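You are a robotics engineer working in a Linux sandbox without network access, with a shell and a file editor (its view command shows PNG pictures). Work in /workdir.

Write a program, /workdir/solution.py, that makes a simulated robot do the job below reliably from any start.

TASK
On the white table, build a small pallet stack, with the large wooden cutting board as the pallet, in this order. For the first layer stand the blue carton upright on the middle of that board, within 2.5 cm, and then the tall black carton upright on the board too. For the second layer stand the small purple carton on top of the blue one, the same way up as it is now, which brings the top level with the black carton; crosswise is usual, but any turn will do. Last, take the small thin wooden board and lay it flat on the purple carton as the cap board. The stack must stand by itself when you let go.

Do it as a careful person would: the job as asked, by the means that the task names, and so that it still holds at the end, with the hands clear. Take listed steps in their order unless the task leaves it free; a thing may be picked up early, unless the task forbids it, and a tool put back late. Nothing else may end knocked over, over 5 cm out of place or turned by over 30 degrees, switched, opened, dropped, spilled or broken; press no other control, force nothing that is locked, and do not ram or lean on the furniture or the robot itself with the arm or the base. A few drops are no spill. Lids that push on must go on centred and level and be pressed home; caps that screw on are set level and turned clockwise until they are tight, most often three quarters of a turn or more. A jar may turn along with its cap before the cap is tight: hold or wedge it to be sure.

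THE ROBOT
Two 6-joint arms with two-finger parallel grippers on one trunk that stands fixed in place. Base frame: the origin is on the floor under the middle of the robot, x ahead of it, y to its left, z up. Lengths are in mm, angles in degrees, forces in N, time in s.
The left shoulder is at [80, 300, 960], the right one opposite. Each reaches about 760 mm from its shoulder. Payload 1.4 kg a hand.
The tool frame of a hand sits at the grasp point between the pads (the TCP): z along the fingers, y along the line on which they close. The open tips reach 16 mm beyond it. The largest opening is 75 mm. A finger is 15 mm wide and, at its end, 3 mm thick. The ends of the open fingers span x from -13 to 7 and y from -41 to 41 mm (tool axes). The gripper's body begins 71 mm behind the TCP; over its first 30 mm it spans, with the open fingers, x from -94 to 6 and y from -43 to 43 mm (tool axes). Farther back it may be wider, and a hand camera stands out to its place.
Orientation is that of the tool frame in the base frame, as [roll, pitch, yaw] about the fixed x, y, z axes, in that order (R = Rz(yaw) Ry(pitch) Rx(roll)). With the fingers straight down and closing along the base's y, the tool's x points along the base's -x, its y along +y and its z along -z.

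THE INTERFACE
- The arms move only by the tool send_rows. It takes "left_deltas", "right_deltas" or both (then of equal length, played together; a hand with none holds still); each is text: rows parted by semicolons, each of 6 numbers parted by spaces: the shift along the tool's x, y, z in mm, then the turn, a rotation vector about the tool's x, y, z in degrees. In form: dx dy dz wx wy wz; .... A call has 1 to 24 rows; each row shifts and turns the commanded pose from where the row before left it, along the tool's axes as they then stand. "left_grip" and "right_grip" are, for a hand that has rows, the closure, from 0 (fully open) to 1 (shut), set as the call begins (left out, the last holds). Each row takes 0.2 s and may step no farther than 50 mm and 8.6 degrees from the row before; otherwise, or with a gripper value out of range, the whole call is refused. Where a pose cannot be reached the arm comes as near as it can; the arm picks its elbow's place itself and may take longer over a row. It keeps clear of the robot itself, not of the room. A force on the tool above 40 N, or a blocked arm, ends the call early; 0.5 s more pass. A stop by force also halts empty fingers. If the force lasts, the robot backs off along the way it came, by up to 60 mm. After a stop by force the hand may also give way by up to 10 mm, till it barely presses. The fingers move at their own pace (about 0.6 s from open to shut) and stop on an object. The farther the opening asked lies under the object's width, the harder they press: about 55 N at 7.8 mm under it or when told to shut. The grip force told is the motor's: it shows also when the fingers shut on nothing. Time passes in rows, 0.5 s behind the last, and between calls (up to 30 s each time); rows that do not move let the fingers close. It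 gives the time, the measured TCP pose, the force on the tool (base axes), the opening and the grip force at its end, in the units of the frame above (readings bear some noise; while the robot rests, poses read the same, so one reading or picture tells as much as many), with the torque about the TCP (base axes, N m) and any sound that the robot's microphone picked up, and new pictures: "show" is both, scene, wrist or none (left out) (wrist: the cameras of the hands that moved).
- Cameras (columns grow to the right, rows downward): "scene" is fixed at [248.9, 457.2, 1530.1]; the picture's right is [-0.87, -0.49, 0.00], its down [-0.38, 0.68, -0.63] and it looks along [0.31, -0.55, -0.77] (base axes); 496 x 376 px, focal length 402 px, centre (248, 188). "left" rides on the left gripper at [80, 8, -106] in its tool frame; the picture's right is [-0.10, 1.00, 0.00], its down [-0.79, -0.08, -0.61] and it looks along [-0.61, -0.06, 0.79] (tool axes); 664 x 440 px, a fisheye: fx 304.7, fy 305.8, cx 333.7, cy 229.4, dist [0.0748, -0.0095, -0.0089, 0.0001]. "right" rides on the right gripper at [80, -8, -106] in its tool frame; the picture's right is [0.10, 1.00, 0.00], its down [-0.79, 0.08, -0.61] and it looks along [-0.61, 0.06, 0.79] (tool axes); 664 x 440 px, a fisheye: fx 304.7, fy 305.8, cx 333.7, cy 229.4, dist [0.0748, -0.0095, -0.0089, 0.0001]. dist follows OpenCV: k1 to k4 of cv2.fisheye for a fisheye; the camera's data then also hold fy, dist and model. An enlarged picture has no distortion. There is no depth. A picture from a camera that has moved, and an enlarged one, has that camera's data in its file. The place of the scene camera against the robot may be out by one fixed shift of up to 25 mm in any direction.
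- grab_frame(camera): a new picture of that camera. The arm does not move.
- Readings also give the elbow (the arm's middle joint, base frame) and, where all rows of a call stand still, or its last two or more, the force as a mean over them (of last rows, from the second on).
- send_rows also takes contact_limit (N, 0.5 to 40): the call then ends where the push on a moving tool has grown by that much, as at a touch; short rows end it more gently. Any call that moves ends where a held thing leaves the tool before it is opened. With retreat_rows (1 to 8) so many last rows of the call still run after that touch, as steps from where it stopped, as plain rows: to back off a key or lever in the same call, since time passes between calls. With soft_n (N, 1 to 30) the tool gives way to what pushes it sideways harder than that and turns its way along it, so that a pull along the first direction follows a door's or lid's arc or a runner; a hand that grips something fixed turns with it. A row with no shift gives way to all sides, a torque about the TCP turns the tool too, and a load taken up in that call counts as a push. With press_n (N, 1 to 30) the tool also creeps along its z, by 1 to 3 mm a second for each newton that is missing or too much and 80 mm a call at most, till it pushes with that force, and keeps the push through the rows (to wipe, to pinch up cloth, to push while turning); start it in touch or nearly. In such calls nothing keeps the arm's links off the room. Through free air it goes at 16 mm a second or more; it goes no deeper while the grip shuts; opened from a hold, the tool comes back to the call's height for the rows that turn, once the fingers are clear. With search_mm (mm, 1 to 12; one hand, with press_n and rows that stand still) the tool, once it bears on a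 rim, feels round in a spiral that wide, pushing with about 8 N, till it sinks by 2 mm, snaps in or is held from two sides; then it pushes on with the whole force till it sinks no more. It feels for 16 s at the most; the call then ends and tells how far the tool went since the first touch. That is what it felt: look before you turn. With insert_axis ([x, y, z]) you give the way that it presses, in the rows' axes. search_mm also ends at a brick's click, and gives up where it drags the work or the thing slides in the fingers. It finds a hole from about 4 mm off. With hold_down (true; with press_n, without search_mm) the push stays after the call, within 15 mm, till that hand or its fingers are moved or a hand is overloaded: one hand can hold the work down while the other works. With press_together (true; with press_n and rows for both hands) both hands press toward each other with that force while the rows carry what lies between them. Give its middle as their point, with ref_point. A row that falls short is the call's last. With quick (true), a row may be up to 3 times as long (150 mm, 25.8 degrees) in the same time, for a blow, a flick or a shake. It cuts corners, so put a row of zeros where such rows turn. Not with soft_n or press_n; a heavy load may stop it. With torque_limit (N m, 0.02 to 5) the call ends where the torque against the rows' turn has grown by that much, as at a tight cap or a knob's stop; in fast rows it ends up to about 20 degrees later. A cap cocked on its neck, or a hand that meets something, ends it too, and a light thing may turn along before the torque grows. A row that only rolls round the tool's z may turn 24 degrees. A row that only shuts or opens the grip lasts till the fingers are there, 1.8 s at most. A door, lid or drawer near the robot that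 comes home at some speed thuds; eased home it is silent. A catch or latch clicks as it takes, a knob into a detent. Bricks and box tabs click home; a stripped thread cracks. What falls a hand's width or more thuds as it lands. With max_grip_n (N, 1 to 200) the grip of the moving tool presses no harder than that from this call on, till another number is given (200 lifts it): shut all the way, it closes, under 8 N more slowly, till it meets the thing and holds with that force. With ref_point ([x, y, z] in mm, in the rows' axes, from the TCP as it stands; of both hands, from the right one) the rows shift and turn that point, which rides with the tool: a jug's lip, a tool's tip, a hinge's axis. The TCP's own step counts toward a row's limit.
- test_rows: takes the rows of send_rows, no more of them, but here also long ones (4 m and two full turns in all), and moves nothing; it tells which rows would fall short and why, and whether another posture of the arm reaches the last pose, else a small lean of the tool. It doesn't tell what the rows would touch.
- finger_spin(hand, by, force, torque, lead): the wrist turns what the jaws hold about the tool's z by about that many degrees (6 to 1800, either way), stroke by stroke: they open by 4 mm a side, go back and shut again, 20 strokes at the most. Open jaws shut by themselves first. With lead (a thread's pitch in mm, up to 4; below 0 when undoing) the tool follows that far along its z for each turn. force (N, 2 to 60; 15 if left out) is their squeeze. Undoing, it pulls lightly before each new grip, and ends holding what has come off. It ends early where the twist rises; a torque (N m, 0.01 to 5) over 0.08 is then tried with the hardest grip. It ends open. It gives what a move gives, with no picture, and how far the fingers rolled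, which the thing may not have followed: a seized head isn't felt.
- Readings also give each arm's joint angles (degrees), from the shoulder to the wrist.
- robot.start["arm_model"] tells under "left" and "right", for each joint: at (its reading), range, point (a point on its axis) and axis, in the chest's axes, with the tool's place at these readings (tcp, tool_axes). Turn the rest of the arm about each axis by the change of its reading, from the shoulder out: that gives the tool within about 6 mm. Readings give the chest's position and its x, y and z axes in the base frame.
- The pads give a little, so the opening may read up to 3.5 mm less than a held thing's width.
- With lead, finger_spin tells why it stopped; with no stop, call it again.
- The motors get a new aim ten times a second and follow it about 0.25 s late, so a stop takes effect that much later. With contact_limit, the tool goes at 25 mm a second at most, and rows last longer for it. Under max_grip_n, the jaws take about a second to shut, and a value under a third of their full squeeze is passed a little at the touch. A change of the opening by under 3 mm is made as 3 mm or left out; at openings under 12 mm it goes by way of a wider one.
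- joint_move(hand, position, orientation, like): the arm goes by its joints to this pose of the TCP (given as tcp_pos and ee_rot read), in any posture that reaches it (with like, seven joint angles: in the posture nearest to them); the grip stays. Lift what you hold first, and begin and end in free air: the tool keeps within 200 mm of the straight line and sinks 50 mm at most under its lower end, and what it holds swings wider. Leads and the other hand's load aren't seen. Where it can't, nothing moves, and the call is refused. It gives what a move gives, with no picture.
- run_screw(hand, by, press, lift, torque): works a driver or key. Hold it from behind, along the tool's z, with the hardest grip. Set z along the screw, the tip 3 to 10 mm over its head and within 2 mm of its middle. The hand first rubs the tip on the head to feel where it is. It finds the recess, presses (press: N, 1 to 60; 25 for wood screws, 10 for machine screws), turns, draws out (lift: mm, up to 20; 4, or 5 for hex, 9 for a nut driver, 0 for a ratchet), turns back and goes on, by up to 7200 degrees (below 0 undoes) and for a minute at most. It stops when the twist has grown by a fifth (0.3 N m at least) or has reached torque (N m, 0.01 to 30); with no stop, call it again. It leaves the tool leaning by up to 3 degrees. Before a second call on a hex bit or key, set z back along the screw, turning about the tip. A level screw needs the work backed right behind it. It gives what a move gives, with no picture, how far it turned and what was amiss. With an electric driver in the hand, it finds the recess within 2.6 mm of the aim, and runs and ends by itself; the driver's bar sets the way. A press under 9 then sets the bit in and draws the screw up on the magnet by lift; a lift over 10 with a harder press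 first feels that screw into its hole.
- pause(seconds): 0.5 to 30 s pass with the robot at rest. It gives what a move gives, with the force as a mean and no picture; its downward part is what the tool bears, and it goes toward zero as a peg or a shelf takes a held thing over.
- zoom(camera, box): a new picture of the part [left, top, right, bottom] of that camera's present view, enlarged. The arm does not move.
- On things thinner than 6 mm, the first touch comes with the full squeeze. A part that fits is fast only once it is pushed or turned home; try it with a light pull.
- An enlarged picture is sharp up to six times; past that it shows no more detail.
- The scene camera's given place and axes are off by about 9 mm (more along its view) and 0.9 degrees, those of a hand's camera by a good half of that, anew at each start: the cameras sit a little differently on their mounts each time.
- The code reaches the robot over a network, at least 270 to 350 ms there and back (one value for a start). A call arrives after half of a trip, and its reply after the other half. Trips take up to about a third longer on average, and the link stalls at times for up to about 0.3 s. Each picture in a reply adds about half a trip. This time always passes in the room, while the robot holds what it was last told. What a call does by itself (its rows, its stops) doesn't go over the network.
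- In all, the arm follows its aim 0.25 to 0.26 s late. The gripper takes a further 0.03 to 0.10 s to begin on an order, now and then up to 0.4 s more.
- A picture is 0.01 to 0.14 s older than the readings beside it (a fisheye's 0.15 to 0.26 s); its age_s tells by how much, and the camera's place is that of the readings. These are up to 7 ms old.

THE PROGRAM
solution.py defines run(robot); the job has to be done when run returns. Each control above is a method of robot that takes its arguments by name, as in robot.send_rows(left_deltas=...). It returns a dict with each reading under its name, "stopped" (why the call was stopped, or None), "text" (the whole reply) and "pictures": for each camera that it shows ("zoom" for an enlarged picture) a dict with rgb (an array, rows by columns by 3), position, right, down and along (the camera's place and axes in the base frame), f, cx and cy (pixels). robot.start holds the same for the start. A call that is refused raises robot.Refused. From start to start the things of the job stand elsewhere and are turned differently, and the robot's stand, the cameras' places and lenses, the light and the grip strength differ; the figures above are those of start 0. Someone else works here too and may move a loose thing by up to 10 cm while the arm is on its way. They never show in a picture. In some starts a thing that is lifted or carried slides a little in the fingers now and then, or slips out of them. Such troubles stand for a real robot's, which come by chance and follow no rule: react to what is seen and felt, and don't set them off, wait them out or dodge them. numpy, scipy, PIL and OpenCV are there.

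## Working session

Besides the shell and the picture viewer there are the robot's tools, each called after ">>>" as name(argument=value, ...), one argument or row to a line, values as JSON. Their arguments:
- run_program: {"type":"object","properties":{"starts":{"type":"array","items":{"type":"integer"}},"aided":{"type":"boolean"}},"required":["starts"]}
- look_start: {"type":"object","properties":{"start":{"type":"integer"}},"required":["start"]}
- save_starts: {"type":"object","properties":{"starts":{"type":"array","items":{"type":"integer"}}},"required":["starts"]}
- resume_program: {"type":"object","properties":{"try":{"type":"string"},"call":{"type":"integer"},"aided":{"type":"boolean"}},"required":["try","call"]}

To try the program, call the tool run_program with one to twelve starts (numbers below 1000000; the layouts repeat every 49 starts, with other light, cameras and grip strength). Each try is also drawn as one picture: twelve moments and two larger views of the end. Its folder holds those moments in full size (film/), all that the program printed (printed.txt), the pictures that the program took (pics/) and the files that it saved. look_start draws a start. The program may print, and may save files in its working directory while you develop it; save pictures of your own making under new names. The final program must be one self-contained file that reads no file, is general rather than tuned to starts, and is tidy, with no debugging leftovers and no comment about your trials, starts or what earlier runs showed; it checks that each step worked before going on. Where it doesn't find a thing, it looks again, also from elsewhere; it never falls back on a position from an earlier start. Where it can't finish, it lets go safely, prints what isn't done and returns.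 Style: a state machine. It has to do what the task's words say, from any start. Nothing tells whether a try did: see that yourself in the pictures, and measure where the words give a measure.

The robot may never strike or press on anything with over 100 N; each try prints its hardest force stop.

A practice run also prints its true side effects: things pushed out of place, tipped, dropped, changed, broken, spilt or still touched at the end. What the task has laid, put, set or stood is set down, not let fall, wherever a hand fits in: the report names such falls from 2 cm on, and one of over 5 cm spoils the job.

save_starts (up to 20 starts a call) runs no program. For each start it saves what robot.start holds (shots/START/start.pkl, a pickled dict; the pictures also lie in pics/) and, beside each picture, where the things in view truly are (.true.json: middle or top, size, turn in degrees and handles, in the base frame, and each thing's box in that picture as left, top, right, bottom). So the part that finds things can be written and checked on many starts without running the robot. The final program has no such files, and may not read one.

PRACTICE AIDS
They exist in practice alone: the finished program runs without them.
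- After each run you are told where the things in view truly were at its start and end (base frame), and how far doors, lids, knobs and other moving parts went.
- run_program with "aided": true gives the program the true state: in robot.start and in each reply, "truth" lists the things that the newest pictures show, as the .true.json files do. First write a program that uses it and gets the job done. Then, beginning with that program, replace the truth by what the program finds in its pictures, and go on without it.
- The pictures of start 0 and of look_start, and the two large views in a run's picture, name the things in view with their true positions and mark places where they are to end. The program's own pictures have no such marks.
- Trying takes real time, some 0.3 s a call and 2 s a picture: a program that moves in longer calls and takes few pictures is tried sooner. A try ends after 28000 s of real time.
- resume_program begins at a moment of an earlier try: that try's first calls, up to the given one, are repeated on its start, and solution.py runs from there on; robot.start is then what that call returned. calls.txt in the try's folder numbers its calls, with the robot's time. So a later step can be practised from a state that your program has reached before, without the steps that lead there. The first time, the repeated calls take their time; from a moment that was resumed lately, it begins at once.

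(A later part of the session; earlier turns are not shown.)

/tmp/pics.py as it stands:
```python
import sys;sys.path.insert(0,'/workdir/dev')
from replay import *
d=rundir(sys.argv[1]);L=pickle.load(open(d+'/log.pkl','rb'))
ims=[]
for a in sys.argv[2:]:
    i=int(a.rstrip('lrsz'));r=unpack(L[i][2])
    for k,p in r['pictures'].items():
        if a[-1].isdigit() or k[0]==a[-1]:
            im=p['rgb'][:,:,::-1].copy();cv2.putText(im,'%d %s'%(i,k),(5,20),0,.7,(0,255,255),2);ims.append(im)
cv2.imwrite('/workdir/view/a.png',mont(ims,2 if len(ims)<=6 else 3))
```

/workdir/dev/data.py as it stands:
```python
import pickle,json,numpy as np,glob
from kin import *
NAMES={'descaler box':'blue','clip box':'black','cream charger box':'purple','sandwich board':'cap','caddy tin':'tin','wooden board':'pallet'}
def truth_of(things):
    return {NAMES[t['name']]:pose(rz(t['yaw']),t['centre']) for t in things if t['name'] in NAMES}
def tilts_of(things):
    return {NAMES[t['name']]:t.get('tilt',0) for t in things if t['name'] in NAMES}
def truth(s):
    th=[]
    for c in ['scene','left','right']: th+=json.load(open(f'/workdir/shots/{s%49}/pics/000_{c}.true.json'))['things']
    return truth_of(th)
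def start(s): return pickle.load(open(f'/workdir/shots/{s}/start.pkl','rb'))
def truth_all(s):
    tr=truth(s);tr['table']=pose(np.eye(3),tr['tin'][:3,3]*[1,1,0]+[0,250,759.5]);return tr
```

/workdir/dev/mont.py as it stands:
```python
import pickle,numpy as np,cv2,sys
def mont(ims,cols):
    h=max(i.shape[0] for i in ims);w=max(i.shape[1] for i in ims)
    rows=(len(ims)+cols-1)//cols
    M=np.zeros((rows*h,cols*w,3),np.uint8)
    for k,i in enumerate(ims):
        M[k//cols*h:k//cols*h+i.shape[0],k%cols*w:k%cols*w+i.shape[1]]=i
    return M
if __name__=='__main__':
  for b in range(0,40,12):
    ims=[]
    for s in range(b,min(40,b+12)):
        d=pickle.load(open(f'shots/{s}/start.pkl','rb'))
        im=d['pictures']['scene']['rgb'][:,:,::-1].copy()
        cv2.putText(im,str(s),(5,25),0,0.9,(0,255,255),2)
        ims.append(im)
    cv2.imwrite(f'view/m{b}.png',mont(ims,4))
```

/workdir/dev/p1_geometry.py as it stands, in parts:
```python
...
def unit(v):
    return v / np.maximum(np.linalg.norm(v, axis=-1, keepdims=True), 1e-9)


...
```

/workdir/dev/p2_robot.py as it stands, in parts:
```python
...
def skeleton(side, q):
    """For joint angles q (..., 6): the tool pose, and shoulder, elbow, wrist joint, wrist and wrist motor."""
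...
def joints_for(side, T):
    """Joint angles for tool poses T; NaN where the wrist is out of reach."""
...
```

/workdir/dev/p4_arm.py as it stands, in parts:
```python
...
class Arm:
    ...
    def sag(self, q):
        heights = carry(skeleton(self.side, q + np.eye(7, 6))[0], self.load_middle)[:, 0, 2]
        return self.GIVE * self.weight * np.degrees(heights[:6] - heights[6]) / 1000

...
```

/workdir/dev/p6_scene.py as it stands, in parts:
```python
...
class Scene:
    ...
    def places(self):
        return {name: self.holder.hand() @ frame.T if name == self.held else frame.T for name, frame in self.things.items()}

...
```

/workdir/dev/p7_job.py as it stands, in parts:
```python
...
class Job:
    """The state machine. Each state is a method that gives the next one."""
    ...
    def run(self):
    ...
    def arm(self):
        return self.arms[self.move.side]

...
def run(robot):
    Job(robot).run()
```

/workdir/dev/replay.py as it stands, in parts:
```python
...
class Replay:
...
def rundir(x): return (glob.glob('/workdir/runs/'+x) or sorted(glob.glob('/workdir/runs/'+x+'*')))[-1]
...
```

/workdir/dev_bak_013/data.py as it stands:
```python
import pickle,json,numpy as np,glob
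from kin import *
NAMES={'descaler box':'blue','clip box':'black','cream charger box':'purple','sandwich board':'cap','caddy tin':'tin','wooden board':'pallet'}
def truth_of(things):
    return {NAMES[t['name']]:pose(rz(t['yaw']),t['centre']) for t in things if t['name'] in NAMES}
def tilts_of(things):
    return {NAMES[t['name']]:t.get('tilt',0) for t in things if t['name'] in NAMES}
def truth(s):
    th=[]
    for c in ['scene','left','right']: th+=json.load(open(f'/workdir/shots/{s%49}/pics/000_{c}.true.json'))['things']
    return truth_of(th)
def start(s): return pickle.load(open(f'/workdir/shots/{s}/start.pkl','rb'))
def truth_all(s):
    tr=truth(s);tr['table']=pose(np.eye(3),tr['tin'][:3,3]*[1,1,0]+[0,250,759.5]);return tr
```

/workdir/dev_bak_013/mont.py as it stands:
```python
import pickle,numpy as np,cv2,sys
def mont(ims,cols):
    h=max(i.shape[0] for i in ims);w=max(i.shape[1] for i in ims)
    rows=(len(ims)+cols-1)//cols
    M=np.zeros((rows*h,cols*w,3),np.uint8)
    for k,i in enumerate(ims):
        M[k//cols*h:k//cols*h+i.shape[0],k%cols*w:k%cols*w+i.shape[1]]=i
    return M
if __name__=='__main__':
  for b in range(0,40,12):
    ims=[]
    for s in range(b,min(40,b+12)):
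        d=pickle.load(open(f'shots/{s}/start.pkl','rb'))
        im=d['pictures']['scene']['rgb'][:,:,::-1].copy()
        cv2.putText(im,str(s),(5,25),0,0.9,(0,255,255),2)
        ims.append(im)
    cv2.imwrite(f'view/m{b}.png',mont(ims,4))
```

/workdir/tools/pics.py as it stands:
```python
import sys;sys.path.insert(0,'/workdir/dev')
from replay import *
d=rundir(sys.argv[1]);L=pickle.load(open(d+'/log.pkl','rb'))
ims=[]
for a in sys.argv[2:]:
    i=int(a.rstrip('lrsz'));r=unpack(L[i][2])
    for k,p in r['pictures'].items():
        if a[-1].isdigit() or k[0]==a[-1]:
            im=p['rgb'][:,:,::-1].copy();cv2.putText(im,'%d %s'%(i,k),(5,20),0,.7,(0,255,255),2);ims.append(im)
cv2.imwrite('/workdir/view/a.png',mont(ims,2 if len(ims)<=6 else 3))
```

```bash
cd /workdir; cat > /tmp/t23.py <<'E'
import sys;sys.path.insert(0,'/workdir/dev')
from replay import *
np.set_printoptions(precision=2,suppress=True,linewidth=200)
D=pickle.load(open('/tmp/servo.pkl','rb'))
D=[d for d in D if np.isfinite(d['path']).all() and np.isfinite(d['q']).all()]
def drag(d):
    T,P=skeleton(d['side'],d['q']);h=unit(P[3,:2]-P[0,:2]);com=T[:3,3]*0.4+P[3]*0.6
    lever=(0.5*(com-P[0])[:2]@h+0.3*(P[2]-P[0])[:2]@h+0.2*(P[1]-P[0])[:2]@h)/400
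    return np.array([.23,.82*abs(lever),.35,.34,.37,.32])
S={}
for d in D: S.setdefault((d['run'],d['side']),[]).append(d)
rec=[]
for seq in S.values():
    way=np.zeros(6);last=None;told=None
    for d in seq:
        if d['still']: continue
        ptold=told;told=d['path'][-1]
        if ptold is None: continue
        m=d['q']-d['prev'];pway=way;way=np.where(np.abs(m)>0.2,np.sign(m),way)
        e=told-d['q'];pe=ptold-d['prev']
        if d['gf']<3 and last is not None and last['gf']<3:
            rec.append((m,way,pway,e-drag(d)*way,pe-drag(last)*pway,e,pe,told-ptold,drag(d)))
        last=d
m,way,pway,r,pr,e,pe,dt,dr=[np.array(x) for x in zip(*rec)]
for j in range(6):
    print('joint',j)
    for lo,hi in((0,.2),(.2,.6),(.6,2),(2,5),(5,200)):
        for nm,c in(('same',way[:,j]==pway[:,j]),('rev',way[:,j]!=pway[:,j])):
            k=c&(np.abs(m[:,j])>=lo)&(np.abs(m[:,j])<hi)
            if k.sum()>15:
                b=(r[k,j]@pr[k,j])/(pr[k,j]@pr[k,j])
                print('  %4.1f-%3.0f %4s n=%4d  e*way %.2f (drag %.2f) sd r %.2f  slope %.2f  sd after %.2f  sd with .85 %.2f'%(lo,hi,nm,k.sum(),(e[k,j]*way[k,j]).mean(),dr[k,j].mean(),np.sqrt((r[k,j]**2).mean()),b,(r[k,j]-b*pr[k,j]).std(),(r[k,j]-.85*pr[k,j]).std()))
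E
python3 /tmp/t23.py
```

```text
joint 0
   0.0-  0 same n= 183  e*way 0.14 (drag 0.23) sd r 0.17  slope 0.82  sd after 0.12  sd with .85 0.12
   0.2-  1 same n= 112  e*way 0.20 (drag 0.23) sd r 0.14  slope 0.64  sd after 0.11  sd with .85 0.11
   0.2-  1  rev n=  36  e*way 0.13 (drag 0.23) sd r 0.22  slope 0.11  sd after 0.22  sd with .85 0.28
   0.6-  2 same n= 189  e*way 0.23 (drag 0.23) sd r 0.15  slope 0.67  sd after 0.12  sd with .85 0.12
   0.6-  2  rev n=  44  e*way 0.23 (drag 0.23) sd r 0.12  slope 0.28  sd after 0.11  sd with .85 0.15
   2.0-  5 same n= 354  e*way 0.24 (drag 0.23) sd r 0.14  slope 0.51  sd after 0.12  sd with .85 0.13
   2.0-  5  rev n=  18  e*way 0.27 (drag 0.23) sd r 0.15  slope 0.54  sd after 0.13  sd with .85 0.13
   5.0-200 same n= 427  e*way 0.24 (drag 0.23) sd r 0.16  slope 0.29  sd after 0.15  sd with .85 0.17
   5.0-200  rev n= 128  e*way 0.24 (drag 0.23) sd r 0.13  slope 0.19  sd after 0.13  sd with .85 0.17
joint 1
   0.0-  0 same n= 138  e*way 0.08 (drag 0.75) sd r 0.97  slope 1.16  sd after 0.62  sd with .85 0.63
   0.2-  1 same n=  99  e*way 0.70 (drag 0.70) sd r 0.27  slope 0.55  sd after 0.23  sd with .85 0.24
   0.2-  1  rev n=  27  e*way 0.67 (drag 0.75) sd r 0.36  slope 0.03  sd after 0.36  sd with .85 0.82
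   0.6-  2 same n= 283  e*way 0.67 (drag 0.67) sd r 0.24  slope 0.50  sd after 0.21  sd with .85 0.23
   0.6-  2  rev n=  65  e*way 0.51 (drag 0.57) sd r 0.25  slope 0.08  sd after 0.22  sd with .85 0.58
   2.0-  5 same n= 404  e*way 0.68 (drag 0.69) sd r 0.28  slope 0.47  sd after 0.24  sd with .85 0.26
   2.0-  5  rev n=  51  e*way 0.58 (drag 0.60) sd r 0.26  slope 0.30  sd after 0.22  sd with .85 0.28
   5.0-200 same n= 286  e*way 0.61 (drag 0.62) sd r 0.29  slope 0.48  sd after 0.25  sd with .85 0.28
   5.0-200  rev n= 138  e*way 0.52 (drag 0.58) sd r 0.22  slope 0.20  sd after 0.20  sd with .85 0.27
joint 2
   0.0-  0 same n= 106  e*way 0.06 (drag 0.35) sd r 0.49  slope 0.59  sd after 0.42  sd with .85 0.44
   0.2-  1 same n=  89  e*way 0.31 (drag 0.35) sd r 0.57  slope 0.63  sd after 0.51  sd with .85 0.52
   0.2-  1  rev n=  55  e*way 0.36 (drag 0.35) sd r 0.42  slope 0.36  sd after 0.37  sd with .85 0.45
   0.6-  2 same n= 223  e*way 0.31 (drag 0.35) sd r 0.36  slope 0.42  sd after 0.31  sd with .85 0.36
   0.6-  2  rev n=  93  e*way 0.24 (drag 0.35) sd r 0.47  slope 0.09  sd after 0.47  sd with .85 0.70
   2.0-  5 same n= 327  e*way 0.34 (drag 0.35) sd r 0.40  slope 0.54  sd after 0.34  sd with .85 0.36
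   2.0-  5  rev n=  57  e*way 0.35 (drag 0.35) sd r 0.38  slope 0.16  sd after 0.37  sd with .85 0.50
   5.0-200 same n= 339  e*way 0.37 (drag 0.35) sd r 0.38  slope 0.38  sd after 0.36  sd with .85 0.40
   5.0-200  rev n= 202  e*way 0.34 (drag 0.35) sd r 0.32  slope 0.21  sd after 0.31  sd with .85 0.37
joint 3
   0.0-  0 same n=  74  e*way 0.11 (drag 0.34) sd r 0.51  slope 0.49  sd after 0.46  sd with .85 0.48
   0.2-  1 same n=  80  e*way 0.26 (drag 0.34) sd r 0.39  slope 0.07  sd after 0.39  sd with .85 0.64
   0.2-  1  rev n=  51  e*way 0.27 (drag 0.34) sd r 0.41  slope 0.24  sd after 0.39  sd with .85 0.47
   0.6-  2 same n= 186  e*way 0.23 (drag 0.34) sd r 0.42  slope 0.30  sd after 0.40  sd with .85 0.46
   0.6-  2  rev n=  80  e*way 0.23 (drag 0.34) sd r 0.42  slope 0.02  sd after 0.42  sd with .85 0.56
   2.0-  5 same n= 265  e*way 0.35 (drag 0.34) sd r 0.47  slope 0.39  sd after 0.44  sd with .85 0.47
   2.0-  5  rev n=  73  e*way 0.18 (drag 0.34) sd r 0.34  slope -0.07  sd after 0.34  sd with .85 0.53
   5.0-200 same n= 479  e*way 0.42 (drag 0.34) sd r 0.38  slope 0.35  sd after 0.34  sd with .85 0.39
   5.0-200  rev n= 203  e*way 0.33 (drag 0.34) sd r 0.33  slope 0.07  sd after 0.33  sd with .85 0.41
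joint 4
   0.0-  0 same n= 178  e*way 0.12 (drag 0.37) sd r 0.38  slope 0.90  sd after 0.26  sd with .85 0.26
   0.2-  1 same n= 110  e*way 0.24 (drag 0.37) sd r 0.27  slope 0.66  sd after 0.21  sd with .85 0.21
   0.2-  1  rev n=  60  e*way 0.28 (drag 0.37) sd r 0.27  slope 0.11  sd after 0.26  sd with .85 0.55
   0.6-  2 same n= 217  e*way 0.32 (drag 0.37) sd r 0.24  slope 0.57  sd after 0.20  sd with .85 0.21
   0.6-  2  rev n=  63  e*way 0.28 (drag 0.37) sd r 0.22  slope -0.13  sd after 0.21  sd with .85 0.42
   2.0-  5 same n= 272  e*way 0.38 (drag 0.37) sd r 0.25  slope 0.49  sd after 0.22  sd with .85 0.24
   2.0-  5  rev n=  35  e*way 0.33 (drag 0.37) sd r 0.22  slope 0.08  sd after 0.22  sd with .85 0.30
   5.0-200 same n= 412  e*way 0.44 (drag 0.37) sd r 0.23  slope 0.31  sd after 0.21  sd with .85 0.23
   5.0-200  rev n= 144  e*way 0.35 (drag 0.37) sd r 0.19  slope 0.21  sd after 0.18  sd with .85 0.23
joint 5
   0.0-  0 same n= 184  e*way 0.08 (drag 0.32) sd r 0.36  slope 0.95  sd after 0.25  sd with .85 0.25
   0.2-  1 same n=  81  e*way 0.18 (drag 0.32) sd r 0.28  slope 0.00  sd after 0.28  sd with .85 0.56
   0.2-  1  rev n=  46  e*way 0.19 (drag 0.32) sd r 0.23  slope -0.20  sd after 0.21  sd with .85 0.47
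   0.6-  2 same n= 194  e*way 0.28 (drag 0.32) sd r 0.24  slope 0.41  sd after 0.22  sd with .85 0.24
   0.6-  2  rev n=  53  e*way 0.23 (drag 0.32) sd r 0.29  slope -0.10  sd after 0.28  sd with .85 0.47
   2.0-  5 same n= 189  e*way 0.31 (drag 0.32) sd r 0.22  slope 0.20  sd after 0.21  sd with .85 0.25
   2.0-  5  rev n=  32  e*way 0.31 (drag 0.32) sd r 0.25  slope 0.32  sd after 0.23  sd with .85 0.27
   5.0-200 same n= 565  e*way 0.35 (drag 0.32) sd r 0.22  slope 0.19  sd after 0.21  sd with .85 0.25
   5.0-200  rev n= 147  e*way 0.33 (drag 0.32) sd r 0.21  slope -0.01  sd after 0.21  sd with .85 0.30
```

```bash
cd /workdir; rm -rf dev_bak_014; cp -r dev dev_bak_014; nproc; cat > /tmp/t24.py <<'E'
import sys;sys.path.insert(0,'/workdir/dev_bak_014')
from replay import *
import p4_arm
R=Replay(rundir(sys.argv[1]));job=Job(R);rec=[]
p6_scene.DEBUG=lambda *a:None
st=['']
def log(state,job): st[0]=state
p7_job.LOG=log
def note(arm,call,d,a):
    rec.append(dict(i=R.i,side=arm.side,state=st[0],q=arm.q,due=call[-1],told=joints_for(arm.side,arm.command),sag=arm.sag(call[-1]),way=arm.way.copy(),weight=arm.weight,held=job.scene.held,surplus=arm.surplus.copy(),d=d,a=a,rows=len(call),start=call[0]))
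p4_arm.NOTE=note
try: job.run()
except End as e: print(sys.argv[1],'end',e,len(R.log))
pickle.dump(rec,open('/tmp/rec_%s.pkl'%sys.argv[1],'wb'))
E
ls runs | grep ^014 | OMP_NUM_THREADS=1 timeout 570 xargs -P 6 -n 1 python3 /tmp/t24.py
```

```text
2
The stack is built.
The stack is built.
The stack is built.
Not done: no safe way was found to move the cap board. The cap board is not upright on the purple carton.
Not done: no safe way was found to move the blue carton. The blue carton is not upright on the large board. The black carton is not upright on the large board. The purple carton is not upright on the blue carton. The cap board is not upright on the purple carton.
```

```bash
cd /workdir; grep -vE '^  \[[0-9]+\] +$' runs/014_start8/trace.txt | cut -c1-200 | sed -n '/fetch.*cap/,$p' | head -90
```

```text
fetch t=746 cpu=185 cap right cost 5.6 serves None tilt 0 at [-73.  44.   0.] target [588.9 -82.1 979.4]
   dev [402] 10 mm 1.2 deg
  [426] *tin 3/3+24/47+6/17(6,-1,1,0)  
  [429] *tin 0/0+35/55+4/18(12,-3,0,0)  
  [433] *tin 0/0+30/54+4/18(13,-3,0,0)  
enter t=813 cpu=198 
  [438] *tin 0/1+28/55+5/18(12,-3,0,0)  
grip t=822 cpu=199 
  !! [441] cap moved [ 620. -370.  885.] -> [ 621. -370.  889.] yaw 0->0 tilt 5
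gripped t=829 cpu=199 open 9.6 force [ 0.9 -0.2 -0.3] grip 45.6
lift t=829 cpu=199 
  [445] *tin 0/3+31/76+3/22(12,-1,0,0) CAP 0/0+76/80+40/48(0,1,3,1) grasp [-73.8  42.9  -0.1] lean 5.7/6 z 914 
aim t=834 cpu=202 
  [448] *tin 0/5+25/68+5/21(11,0,0,0) CAP 2/3+75/80+44/51(1,1,2,0) grasp [-74.1  43.6   0. ] lean 5.6/5 z 945 
  [451] *tin 0/5+27/62+4/20(11,0,0,0) CAP 6/8+75/80+48/53(1,1,2,0) grasp [-72.7  43.6  -0.3] lean 5.6/5 z 980 
  [454] *tin 0/5+24/59+3/16(10,1,0,0) CAP 6/7+72/80+48/56(2,0,1,0) grasp [-71.9  43.7  -0.5] lean 5.9/5 z 1001 
  [457] *tin 0/5+13/23+0/1(10,1,0,0) CAP 1/1+75/79+47/60(1,1,0,0) grasp [-71.3  43.8  -0.5] lean 5.2/5 z 1024 
  [460] *tin 0/5+0/0+0/5(10,1,0,0) CAP 0/0+74/81+52/64(1,1,2,0) grasp [-72.1  42.5  -0.4] lean 5.0/5 z 1034 
  [463] *tin 0/5+0/0+0/15(10,1,0,0) CAP 0/0+74/80+44/56(1,2,2,-1) grasp [-73.8  42.   -0.1] lean 5.7/5 z 1012 
  [466] *tin 0/5+0/0+0/23(10,1,0,0) CAP 0/0+69/80+39/41(1,3,2,-0) grasp [-73.8  42.4  -0.1] lean 5.0/5 z 1007 
set_down t=876 cpu=215 cap right cost 3.1 serves None tilt -0 at [-73.8  42.9  -0.1] target [589.2 -81.3 979.5]
  [469] *tin 4/6+0/0+3/8(-32,77,0,0) CAP 0/0+71/81+38/38(1,3,1,-0) grasp [-72.6  42.7   0.1] lean 5.3/5 z 991 
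  [472] *tin 4/6+0/0+3/10(-32,77,0,0) CAP 1/1+72/81+37/37(1,3,2,1) grasp [-72.5  42.7   0. ] lean 5.0/5 z 985 
  [475] *tin 4/6+0/0+3/10(-32,77,0,0) CAP 0/1+71/81+37/37(0,3,1,1) grasp [-72.4  43.    0. ] lean 4.8/5 z 984 
  [478] *tin 4/6+0/0+3/10(-32,77,0,0) CAP 0/1+72/81+35/36(0,3,1,1) grasp [-72.3  42.6   0. ] lean 4.5/4 z 984 
aim t=898 cpu=223 
  [481] *tin 4/6+0/0+2/7(-32,77,0,0) CAP 0/0+69/80+37/39(1,3,2,1) grasp [-73.5  42.3   0.1] lean 5.2/5 z 999 
set_down t=903 cpu=224 cap right cost 3.2 serves None tilt 0 at [-72.3  42.6   0. ] target [590.3 -79.  979.5]
  [484] *tin 4/6+0/0+3/10(-32,77,0,0) CAP 1/1+71/81+37/37(1,3,2,0) grasp [-73.8  42.1   0.2] lean 5.3/5 z 991 
  [487] *tin 4/6+0/0+3/10(-33,77,0,0) CAP 1/1+72/80+38/38(1,2,2,0) grasp [-73.3  42.5   0.1] lean 4.9/5 z 985 
  [490] *tin 4/6+0/0+3/10(-33,77,0,0) CAP 0/1+71/80+37/37(1,3,2,1) grasp [-72.3  42.7   0. ] lean 4.7/4 z 985 
  [493] *tin 4/6+0/0+3/10(-33,77,0,0) CAP 0/1+72/80+36/37(1,3,1,1) grasp [-72.   42.8  -0. ] lean 4.5/4 z 984 
aim t=924 cpu=232 
  [496] *tin 4/6+0/0+3/8(-33,77,0,0) CAP 0/0+71/81+39/39(1,4,2,0) grasp [-72.8  42.8   0. ] lean 5.7/6 z 998 
set_down t=930 cpu=233 cap right cost 3.2 serves None tilt 0 at [-72.   42.8  -0. ] target [590.2 -77.7 979.4]
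  [500] *tin 4/6+0/0+3/10(-33,77,0,0) CAP 1/1+72/81+38/38(1,3,2,0) grasp [-73.6  42.2   0.2] lean 4.7/5 z 991 
  [503] *tin 4/6+0/0+3/10(-33,77,0,0) CAP 0/1+71/80+36/36(1,3,2,0) grasp [-73.2  42.3   0.2] lean 4.8/5 z 985 
  [506] *tin 4/6+0/0+3/10(-33,77,0,0) CAP 0/1+71/81+35/37(1,3,2,-0) grasp [-72.8  42.3   0.1] lean 4.5/4 z 985 
  [509] *tin 4/6+0/0+3/10(-33,77,0,0) CAP 1/1+73/81+35/36(0,3,1,0) grasp [-72.9  42.3   0.1] lean 4.4/4 z 984 
aim t=952 cpu=241 
  [512] *tin 4/6+0/0+2/7(-33,77,0,0) CAP 0/0+72/81+37/38(1,3,2,0) grasp [-72.6  42.7   0. ] lean 6.1/6 z 996 
set_down t=957 cpu=243 cap right cost 3.2 serves None tilt 0 at [-72.9  42.3   0.1] target [590.1 -78.  979.3]
  [515] *pur 0/0+45/58+0/0(3,5,0,0) *tin 4/6+0/0+3/8(-33,77,0,0) CAP 0/0+71/81+37/38(1,4,2,-0) grasp [-72.5  42.2   0. ] lean 5.4/5 z 993 
  [518] *tin 4/6+0/0+3/12(-33,77,0,0) CAP 0/1+72/80+35/36(1,3,2,0) grasp [-72.3  42.6   0. ] lean 4.6/4 z 985 
  [521] *tin 4/6+0/0+3/12(-33,77,0,0) CAP 1/1+72/81+35/36(1,3,1,1) grasp [-72.8  42.2   0.1] lean 4.4/4 z 984 
  [525] *tin 4/6+0/0+3/12(-33,77,0,0) CAP 0/1+71/81+36/36(1,3,2,1) grasp [-73.1  42.4   0.2] lean 4.6/4 z 985 
aim t=980 cpu=250 
   dev [526] 10 mm 1.3 deg
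  [528] *pur 0/0+42/55+0/0(4,5,0,0) *tin 4/6+0/0+3/8(-33,77,0,0) CAP 0/0+71/82+36/37(0,3,2,0) grasp [-73.   42.3   0.1] lean 6.3/6 z 991 
set_down t=986 cpu=252 cap right cost 3.3 serves None tilt -0 at [-73.1  42.4   0.2] target [589.5 -77.7 979.2]
  [531] *tin 4/6+0/0+3/9(-33,77,0,0) CAP 0/0+71/81+37/37(1,4,2,0) grasp [-72.5  42.5   0.1] lean 5.6/5 z 991 
  [534] *blu 0/3+52/61+1/18(2,6,-1,-0) *pur 0/0+39/52+0/0(3,6,0,0) *tin 4/6+0/0+3/10(-32,77,0,0) CAP 0/1+72/81+37/37(1,3,2,0) grasp [-72.4  42.7   0.1] lean 5.0/5 z 985 
  [538] *blu 0/3+53/62+2/19(2,6,-1,-0) *pur 0/0+37/52+0/0(3,6,0,0) *tin 4/6+0/0+3/10(-32,77,0,0) CAP 0/1+71/80+34/36(1,3,2,0) grasp [-71.8  43.   -0.1] lean 4.5/4 z 985 
  [541] *blu 0/3+54/62+0/19(2,7,-1,-0) *pur 0/0+37/52+0/0(2,6,0,0) *tin 4/6+0/0+3/10(-33,77,0,0) CAP 0/1+72/80+36/36(1,3,2,0) grasp [-71.5  43.   -0.1] lean 4.4/4 z 984 
aim t=1008 cpu=259 
  [544] *blu 0/3+52/58+3/20(2,6,-1,0) *pur 0/0+46/59+0/0(3,7,0,1) *tin 4/6+0/0+3/8(-33,77,0,0) CAP 0/0+70/80+38/38(1,4,2,0) grasp [-72.6  42.6   0.1] lean 5.7/6 z 995 
set_down t=1014 cpu=261 cap right cost 3.7 serves None tilt 0 at [-71.5  43.   -0.1] target [588.3 -76.9 979.2]
  [547] *pur 0/0+44/58+0/0(3,5,0,1) *tin 4/6+0/0+3/10(-33,77,0,0) CAP 0/0+69/80+36/36(1,3,2,0) grasp [-73.4  43.1   0.2] lean 5.4/5 z 993 
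  [550] *pur 0/0+41/52+0/0(3,6,0,0) *tin 4/6+0/0+3/10(-33,77,0,0) CAP 0/1+73/81+35/35(1,3,2,1) grasp [-72.5  43.2   0. ] lean 5.0/5 z 985 
  [553] *blu 0/3+54/60+1/19(2,6,-1,-0) *pur 0/0+35/52+0/0(3,7,0,0) *tin 4/6+0/0+3/10(-33,77,0,0) CAP 1/1+72/80+36/36(1,4,1,0) grasp [-71.8  43.4  -0.1] lean 4.3/4 z 984 
  [556] *blu 0/3+53/57+1/19(2,6,-1,0) *pur 0/0+36/52+0/0(3,7,0,1) *tin 4/6+0/0+3/10(-33,77,0,0) CAP 1/1+72/80+37/37(1,3,2,1) grasp [-71.7  43.3  -0.1] lean 4.3/4 z 984 
aim t=1036 cpu=268 
  [559] *blu 0/3+51/57+0/19(2,6,-1,0) *pur 0/0+47/60+0/0(3,7,0,1) *tin 4/6+0/0+3/8(-33,77,0,0) CAP 0/0+70/81+38/38(1,3,2,1) grasp [-72.9  42.7   0.1] lean 5.8/6 z 996 
set_down t=1041 cpu=270 cap right cost 3.8 serves None tilt 0 at [-71.7  43.3  -0.1] target [588.  -76.6 979.1]
  [562] *pur 0/0+44/57+0/0(4,6,0,1) *tin 4/6+0/0+3/10(-33,77,0,0) CAP 0/0+71/81+36/36(0,4,2,1) grasp [-72.8  43.    0.1] lean 5.5/5 z 992 
  [565] *blu 0/3+51/55+0/18(3,6,-1,0) *pur 0/0+39/52+0/0(3,6,0,1) *tin 4/6+0/0+3/10(-32,77,0,0) CAP 0/1+71/81+33/36(1,3,2,0) grasp [-72.6  42.8   0.1] lean 4.7/5 z 985 
  [568] *blu 0/3+50/55+0/18(2,6,-1,0) *pur 0/0+37/52+0/0(4,7,0,1) *tin 4/6+0/0+3/10(-33,77,0,0) CAP 1/1+72/80+35/35(1,4,2,1) grasp [-72.1  43.3  -0. ] lean 4.4/4 z 984 
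  [571] *blu 0/3+50/54+2/18(2,7,-1,0) *pur 1/1+39/52+0/0(3,8,0,1) *tin 4/6+0/0+3/10(-33,77,0,0) CAP 1/1+73/81+35/35(1,4,2,1) grasp [-71.1  44.   -0.1] lean 4.4/4 z 984 
aim t=1062 cpu=277 
  [574] *blu 0/3+46/52+1/20(2,7,-1,1) *pur 1/1+44/58+0/0(3,8,0,1) *tin 4/6+0/0+3/8(-33,77,0,0) CAP 0/0+71/81+39/39(1,4,2,0) grasp [-72.1  43.2  -0. ] lean 5.8/6 z 995 
set_down t=1068 cpu=279 cap right cost 4.1 serves None tilt 0 at [-71.1  44.   -0.1] target [586.6 -75.7 979. ]
  [577] *blu 0/3+48/52+0/19(2,7,-1,1) *pur 0/1+41/56+0/0(3,7,0,1) *tin 4/6+0/0+3/10(-33,77,0,0) CAP 0/1+70/81+32/38(1,3,2,0) grasp [-72.3  42.3   0.1] lean 5.5/5 z 991 
  [580] *pur 0/0+39/52+0/0(4,6,-0,1) *tin 4/6+0/0+3/12(-33,77,0,0) CAP 0/1+69/81+35/35(1,3,2,0) grasp [-73.8  42.    0.3] lean 4.7/5 z 985 
  [583] *pur 0/0+39/52+0/0(3,6,-0,1) *tin 4/6+0/0+3/12(-33,77,0,0) CAP 0/1+71/81+33/35(1,4,2,0) grasp [-73.6  42.2   0.2] lean 4.5/4 z 985 
  [586] *pur 1/1+39/52+0/0(4,5,-0,1) *tin 4/6+0/0+3/11(-33,77,0,0) CAP 0/1+72/81+33/35(1,3,2,0) grasp [-73.3  42.3   0.2] lean 4.5/4 z 985 
aim t=1089 cpu=286 
  [589] *blu 0/3+50/54+1/21(2,6,-1,0) *pur 0/1+45/57+1/6(4,6,-0,-0) *tin 4/6+0/0+1/6(-33,77,0,0) CAP 1/1+71/82+39/39(1,4,2,1) grasp [-72.7  43.    0. ] lean 6.0/6 z 996 
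set_down t=1094 cpu=288 cap right cost 4.1 serves None tilt -0 at [-73.3  42.3   0.2] target [586.8 -78.1 978.9]
  [592] *blu 0/3+48/52+2/20(2,7,-1,1) *pur 0/1+43/55+0/0(4,7,-0,-0) *tin 4/6+0/0+3/8(-33,77,0,0) CAP 0/1+72/80+37/38(1,3,3,1) grasp [-72.1  42.8   0. ] lean 5.3/5 z 992 
  [595] *blu 0/3+50/54+0/18(2,7,-1,1) *pur 1/1+40/52+0/0(4,6,-0,-0) *tin 4/6+0/0+3/12(-33,77,0,0) CAP 1/1+72/81+36/36(1,4,2,1) grasp [-73.   42.    0.1] lean 4.9/5 z 985 
  [599] *blu 0/3+49/54+0/18(3,7,-1,1) *pur 1/1+39/52+0/0(4,6,-0,-0) *tin 4/6+0/0+3/12(-33,77,0,0) CAP 0/1+71/81+34/35(1,3,2,0) grasp [-72.9  41.9   0.1] lean 4.4/4 z 984 
  [602] *blu 0/3+50/54+0/18(4,7,-1,0) *pur 0/1+40/52+0/0(4,6,-0,-0) *tin 4/6+0/0+3/11(-33,77,0,0) CAP 1/1+72/82+35/35(1,3,3,1) grasp [-72.5  42.7   0.1] lean 4.4/4 z 985 
aim t=1117 cpu=294 
  [605] *blu 0/3+50/54+1/21(3,7,-1,0) *pur 1/1+43/55+0/4(3,7,-0,-0) *tin 4/6+0/0+2/6(-33,77,0,0) CAP 1/1+71/81+38/38(1,4,2,1) grasp [-72.   43.4  -0. ] lean 6.4/6 z 993 
set_down t=1122 cpu=296 cap right cost 4.2 serves None tilt -0 at [-72.5  42.7   0.1] target [586.9 -77.4 978.9]
  [608] *blu 0/3+48/52+1/20(3,7,-1,1) *pur 1/1+43/55+0/0(4,7,-0,0) *tin 4/6+0/0+3/8(-33,77,0,0) CAP 0/1+72/81+34/37(0,4,2,-0) grasp [-72.6  42.2   0.1] lean 5.6/5 z 990 
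  [612] *blu 0/3+50/54+0/18(4,6,-1,1) *pur 0/0+40/52+0/0(4,5,-0,0) *tin 4/6+0/0+3/12(-33,77,0,0) CAP 0/1+71/82+36/36(0,4,2,0) grasp [-74.   41.9   0.3] lean 4.7/4 z 985 
  [615] *blu 0/3+49/54+0/18(3,6,-1,0) *pur 1/1+39/52+0/0(4,5,-0,-0) *tin 4/6+0/0+3/11(-33,77,0,0) CAP 1/1+71/80+33/35(0,3,2,1) grasp [-73.2  42.1   0.1] lean 4.3/4 z 984 
  [618] *blu 0/3+50/55+0/20(3,8,-1,0) *pur 1/1+38/52+0/0(3,7,-0,-0) *tin 4/6+0/0+3/10(-33,77,0,0) CAP 0/1+71/80+38/38(1,4,2,0) grasp [-71.7  43.4  -0. ] lean 4.4/4 z 984 
aim t=1145 cpu=303 
```

```bash
cd /workdir; ls -la /tmp/rec_*; cat tools/ov.py; cat dev/perc.py | head -60
```

```text
-rw-r--r-- 1 agent agent 105403 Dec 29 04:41 /tmp/rec_014_start1.pkl
-rw-r--r-- 1 agent agent 102790 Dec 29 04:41 /tmp/rec_014_start11.pkl
-rw-r--r-- 1 agent agent  95908 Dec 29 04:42 /tmp/rec_014_start12.pkl
-rw-r--r-- 1 agent agent  95249 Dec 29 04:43 /tmp/rec_014_start24.pkl
-rw-r--r-- 1 agent agent  18710 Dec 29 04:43 /tmp/rec_014_start37.pkl
import sys;sys.path.insert(0,'/workdir/dev')
from perc import *
# usage: run name S call[:viewidx]...
name=sys.argv[2];want=[(int(a.split(':')[0]),[int(c) for c in a.split(':')[1]]) for a in sys.argv[3:]];ims=[]
for i,sc,views,truth,tilts,G in looks(rundir(sys.argv[1]),max(w[0] for w in want)):
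    for c,idx in want:
        if c==i:
            for j in idx:
                v=views[j];uv=v.project(carry(sc.places()[name],SHAPES[name].corners));lo,hi=uv.min(0)-25,uv.max(0)+25
                lo=np.maximum(lo,0).astype(int);hi=np.minimum(hi,v.size).astype(int)
                if (hi-lo).min()<10: continue
                S=min(5,380/(hi-lo).max());sl=(slice(int(lo[1]*S),int(hi[1]*S)),slice(int(lo[0]*S),int(hi[0]*S)))
                a=overlay(v,sc.things,S,[name])[sl].copy();b=cv2.resize(classes(v),None,fx=S,fy=S)[sl]
                cv2.putText(a,'%d:%d %s'%(i,j,harness.ratio([v],name,sc.things)),(3,14),0,.5,(0,255,255),1);ims+=[a,b]
cv2.imwrite('/workdir/view/a.png',mont(ims,4))
"""Replay only the perception of a recorded run."""
from replay import *
from data import truth_of,tilts_of
import time
np.set_printoptions(precision=1,suppress=True,linewidth=200)
class Feed:
    def __init__(s,log): s.log=log;s.i=0;s.start=unpack(log[0][2])
    def send_rows(s,**k): r=unpack(s.log[s.i][2]);s.i+=1;return {**r,'stopped':None}
    def zoom(s,**k):
        assert s.log[s.i][0]=='zoom';r=unpack(s.log[s.i][2]);s.i+=1;return r
def looks(d,upto=10**9):
    """yields (call, scene, views, truth, tilts, gauge) after each full look"""
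    got={}
    p6_scene.DEBUG=lambda kind,sc,shots,views: got.update(views=views,shots=shots)
    sc,ov,shots=survey_data(d);log=sc.body.robot.log;ok=sc.survey(ov,shots)
    first=next(i for i,(n,k,r) in enumerate(log) if 'left_grip' in k or 'right_grip' in k)
    truth={};tilts={}
    for n,k,r in log[:first]:
        if r.get('truth'): truth.update(truth_of(r['truth']))
    if not truth:
        from data import truth_all
        truth=truth_all(int(d.split('start')[-1]));truth.pop('table');aided=False
    else: aided=True
    P=sc.places();G=harness.gauge(P,truth,[n for n in truth if n in P])
    yield 0,sc,got['views'],dict(truth),tilts,G
    feed=sc.body.robot=Feed(log);i=first
    while i<min(len(log),upto+1):
        n,k,r=log[i]
        if r.get('truth'): truth.update(truth_of(r['truth']));tilts.update(tilts_of(r['truth']))
        if n=='send_rows':
            for a in sc.arms.values(): a.read(r)
            for s,a in sc.arms.items():
                g=k.get(s+'_grip')
                if g==1 and a.opening>4 and not sc.held:
                    P=sc.places();name=min(STEPS,key=lambda m:gap([(SHAPES[m],P[m])],a.hand()[None,None,:3,3])[0])
                    gr=inverse(P[name])@a.hand()
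                    if name=='cap':
                        y=UP*np.sign(gr[2,1]);z=unit(gr[:3,2]*[1,1,0]);gr=pose(np.c_[np.cross(y,z),y,z],gr[:3,3]*[1,1,0])
                    sc.take(name,a,gr)
                elif g is not None and g<1 and sc.holder is a: sc.release()
            if k.get('show')=='wrist' and i+1<len(log) and log[i+1][0]=='zoom':
                feed.i=i;sc.look();yield i,sc,got['views'],dict(truth) if aided else {},tilts,G
        i+=1
def errors(sc,truth,G):
    return {n:np.r_[(G@T)[:3,3]-truth[n][:3,3],0 if n=='tin' else (yaw_of(G@T)-yaw_of(truth[n])+90)%180-90] for n,T in sc.places().items() if n in truth}
if __name__=='__main__':
    v='-v' in sys.argv
    for a in [a for a in sys.argv[1:] if a!='-v']:
        d=rundir(a);E={};t0=time.process_time();k=0
        for i,sc,views,truth,tilts,G in looks(d):
            line=[];k+=1
            for n,e in errors(sc,truth,G).items():
                ex,f=agreement(views,n,sc.things)
                E.setdefault(n,[]).append((np.linalg.norm(e[:3]),abs(e[3]),f/ex if ex>15 else np.nan,i))
                if np.linalg.norm(e[:3])>6 or abs(e[3])>3.5 or (ex>15 and f<.45*ex): line.append('%s %s(%.0f,%.0f,%.0f,%.0f)'%(n.upper() if n==sc.held else n,'+'.join(harness.ratio([w],n,sc.things) for w in views),*e))
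            if v and (line or sc.lost): print('  [%d]'%i,*line,sc.lost or '')
        print(d.split('/')[-1],'%d looks %.0fs'%(k,time.process_time()-t0),' '.join('%s %.0f@%d/%.0fd/%.2f'%(n[:3],np.max(np.array(e)[:,0]),e[np.argmax(np.array(e)[:,0])][3],np.max(np.array(e)[:,1]),np.nanmin(np.array(e)[:,2])) for n,e in E.items()),flush=True)
```

```bash
cd /workdir; python3 tools/pics.py 014_start8 428 429 468 469
```

```text
(no output)
```

View /workdir/view/a.png

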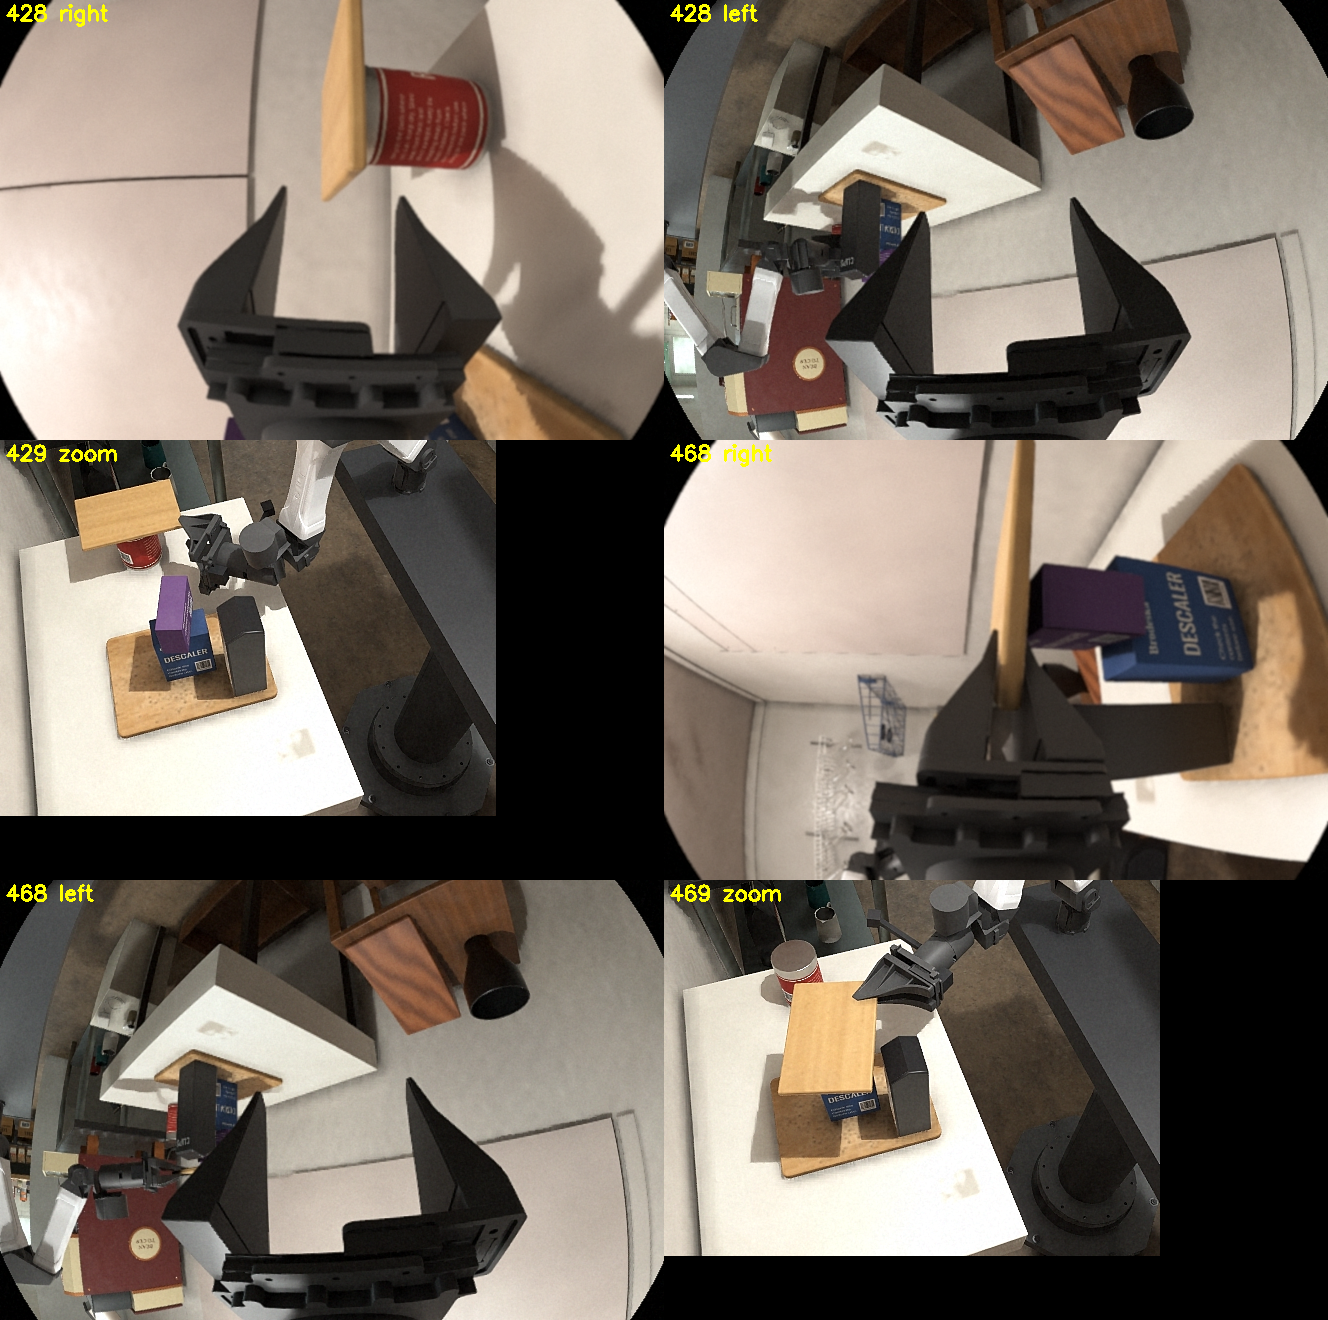

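```bash
cd /workdir; cat > /tmp/t25.py <<'E'
import sys;sys.path.insert(0,'/workdir/dev_bak_014')
from replay import *
import p4_arm
R=Replay(rundir(sys.argv[1]));job=Job(R);rec=[];snaps=[]
p6_scene.DEBUG=lambda *a:None
st=['']
def log(state,job):
    st[0]=state
    if state in('choose','aim'): snaps.append(dict(i=R.i,state=state,places=job.scene.places(),held=job.scene.held,arms={s:dict(errors=a.errors,q=a.q,opening=a.opening) for s,a in job.arms.items()},served=list(job.served)))
    pickle.dump(snaps,open('/tmp/snap_%s.pkl'%sys.argv[1],'wb'))
p7_job.LOG=log
def note(arm,call,d,a):
    rec.append(dict(i=R.i,side=arm.side,state=st[0],q=arm.q,due=call[-1],told=joints_for(arm.side,arm.command),sag=arm.sag(call[-1]),way=arm.way.copy(),weight=arm.weight,held=job.scene.held,surplus=arm.surplus.copy(),d=d,a=a,rows=len(call),start=call[0]))
p4_arm.NOTE=note
try: job.run()
except End as e: print(sys.argv[1],'end',e,len(R.log))
pickle.dump(rec,open('/tmp/rec_%s.pkl'%sys.argv[1],'wb'))
E
(echo 014_start4 014_start24 014_start8 014_start28 | OMP_NUM_THREADS=1 nohup xargs -P 2 -n 1 python3 /tmp/t25.py > /tmp/t25.out 2>&1 &) ; 
for s in 4 24 28; do echo == $s; grep -E '!!|STOP|stopped|dev|^(fetch|aim|search|set_down|lower|withdraw|choose|recover)' runs/014_start$s/trace.txt | cut -c1-170; done
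```

```text
== 4
choose t=68 cpu=20 
fetch t=68 cpu=34 blue left cost 9.6 serves None tilt 70 at [ 0.  0. 39.] target [628.8 -98.5 838.9]
aim t=141 cpu=38 
aim t=149 cpu=42 
   dev [56] 9 mm 0.9 deg
   dev [65] 13 mm 1.5 deg
   dev [71] 10 mm 0.7 deg
set_down t=192 cpu=59 blue left cost 1.1 serves None tilt 67 at [ 2.8  0.1 62.1] target [628.7 -99.  839. ]
   dev [74] 9 mm 1.2 deg
   dev [84] 9 mm 0.7 deg
choose t=216 cpu=63 
fetch t=216 cpu=66 black left cost 66.9 serves None tilt 60 at [ 0.   0.  48.5] target [522.2 -84.7 876.1]
aim t=288 cpu=75 
STOPPED stopped in row 8 (left hand): the held thing left the tool; the commanded pose is now the measured one
stopped stopped in row 8 (left hand): the held thing left the tool; the commanded pose is now the measured one t=301 cpu=78 
recover t=301 cpu=78 
choose t=306 cpu=81 
fetch t=306 cpu=86 black left cost 67.0 serves None tilt 60 at [ 0.   0.  48.5] target [522.4 -85.9 876.2]
choose t=325 cpu=91 
fetch t=325 cpu=94 black left cost 67.0 serves None tilt 60 at [ 0.   0.  48.5] target [523.  -86.3 876.3]
aim t=371 cpu=98 
   dev [178] 9 mm 1.3 deg
aim t=406 cpu=109 
set_down t=412 cpu=111 black left cost 65.2 serves None tilt 58 at [-1.8  0.1 55. ] target [523.5 -87.1 876.2]
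choose t=435 cpu=115 
fetch t=435 cpu=124 purple right cost 12.9 serves purple DRAG tilt -10 at [-42.   0.   6.] target [ 437.4 -392.9  794.2]
choose t=520 cpu=134 
fetch t=520 cpu=136 purple right cost 10.5 serves None tilt 50 at [ 0.  0. 17.] target [ 631.5 -100.5  939. ]
aim t=603 cpu=157 
aim t=616 cpu=161 
aim t=654 cpu=177 
set_down t=671 cpu=186 purple right cost 8.2 serves None tilt 43 at [-1.  -0.2 24.6] target [630.7 -99.1 939. ]
choose t=705 cpu=197 
fetch t=705 cpu=201 cap right cost 5.4 serves None tilt 0 at [-73.  44.   0.] target [629.4 -98.  979.2]
choose t=750 cpu=222 
withdraw t=750 cpu=227 
== 24
choose t=66 cpu=12 
fetch t=66 cpu=32 blue left cost 9.4 serves blue tilt 40 at [ 0.  0. 23.] target [521.6  47.6 825. ]
   dev [52] 9 mm 0.7 deg
aim t=153 cpu=39 
set_down t=174 cpu=49 blue left cost 5.9 serves blue tilt 41 at [-1.8  0.  22. ] target [521.6  47.6 825. ]
choose t=196 cpu=53 
fetch t=196 cpu=54 blue right cost 2.2 serves None tilt 40 at [ 0.  0. 23.] target [ 608.4 -118.9  838.8]
aim t=287 cpu=65 
set_down t=308 cpu=71 blue right cost 1.0 serves None tilt 40 at [-1.3 -0.4 21.9] target [ 608.9 -120.5  838.8]
choose t=329 cpu=75 
fetch t=329 cpu=78 black left cost 15.7 serves None tilt 60 at [ 0.   0.  48.5] target [504.4 -90.3 876.4]
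aim t=396 cpu=87 
set_down t=430 cpu=98 black left cost 14.5 serves None tilt 60 at [ 0.5 -0.1 51.4] target [504.5 -92.1 876.5]
choose t=453 cpu=102 
fetch t=453 cpu=104 purple right cost 12.1 serves None tilt 40 at [0. 0. 6.] target [ 607.2 -120.9  939.1]
aim t=524 cpu=112 
aim t=547 cpu=122 
aim t=562 cpu=129 
set_down t=591 cpu=136 purple right cost 14.8 serves None tilt 37 at [4.  0.2 4.1] target [ 607.2 -120.2  939.2]
choose t=613 cpu=139 
fetch t=613 cpu=152 cap right cost 9.4 serves None tilt 0 at [-73.  44.   0.] target [ 607.2 -120.4  979.1]
choose t=645 cpu=164 
withdraw t=645 cpu=168 
== 28
choose t=67 cpu=17 
fetch t=67 cpu=18 blue left cost 3.0 serves None tilt 60 at [-10.   0.  23.] target [591.5 -87.9 838.9]
   dev [58] 17 mm 1.6 deg
aim t=141 cpu=26 
   dev [61] 17 mm 1.9 deg
  !! [64] pallet moved [592. -91. 767.] -> [591. -95. 767.] yaw 175->176 tilt 0
aim t=153 cpu=29 
aim t=160 cpu=32 
   dev [70] 13 mm 1.2 deg
aim t=172 cpu=36 
set_down t=183 cpu=39 blue left cost 1.3 serves None tilt 52 at [ 3.4  0.9 78.4] target [591.3 -91.9 838.7]
choose t=209 cpu=45 
fetch t=209 cpu=47 black left cost 10.2 serves None tilt 60 at [ 0.   0.  48.5] target [499.5 -36.5 876.2]
aim t=282 cpu=57 
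set_down t=311 cpu=66 black left cost 9.1 serves None tilt 61 at [ 0.3  0.1 47.2] target [501.  -35.9 876.2]
choose t=332 cpu=70 
fetch t=332 cpu=74 purple right cost 7.1 serves None tilt 50 at [0. 0. 6.] target [593.7 -94.6 939.2]
aim t=394 cpu=81 
set_down t=449 cpu=100 purple right cost 6.0 serves None tilt 52 at [-1.   0.9  6.9] target [593.4 -95.3 939.2]
choose t=473 cpu=106 
fetch t=473 cpu=125 cap left cost 11.3 serves None tilt 0 at [-73.  44.   0.] target [592.  -95.4 979.2]
   dev [279] 10 mm 1.3 deg
aim t=584 cpu=137 
set_down t=632 cpu=155 cap left cost 8.9 serves None tilt -0 at [-72.   45.5   0.2] target [591.7 -95.9 979.1]
   dev [312] 11 mm 1.2 deg
   dev [328] 10 mm 1.8 deg
aim t=687 cpu=163 
   dev [332] 11 mm 1.0 deg
   dev [335] 14 mm 2.3 deg
set_down t=700 cpu=167 cap left cost 7.7 serves None tilt -1 at [-73.9  41.8  -0. ] target [592.5 -92.6 979.9]
stopped out of reach t=727 cpu=171 
recover t=727 cpu=171 
choose t=729 cpu=171 
withdraw t=729 cpu=171 
```

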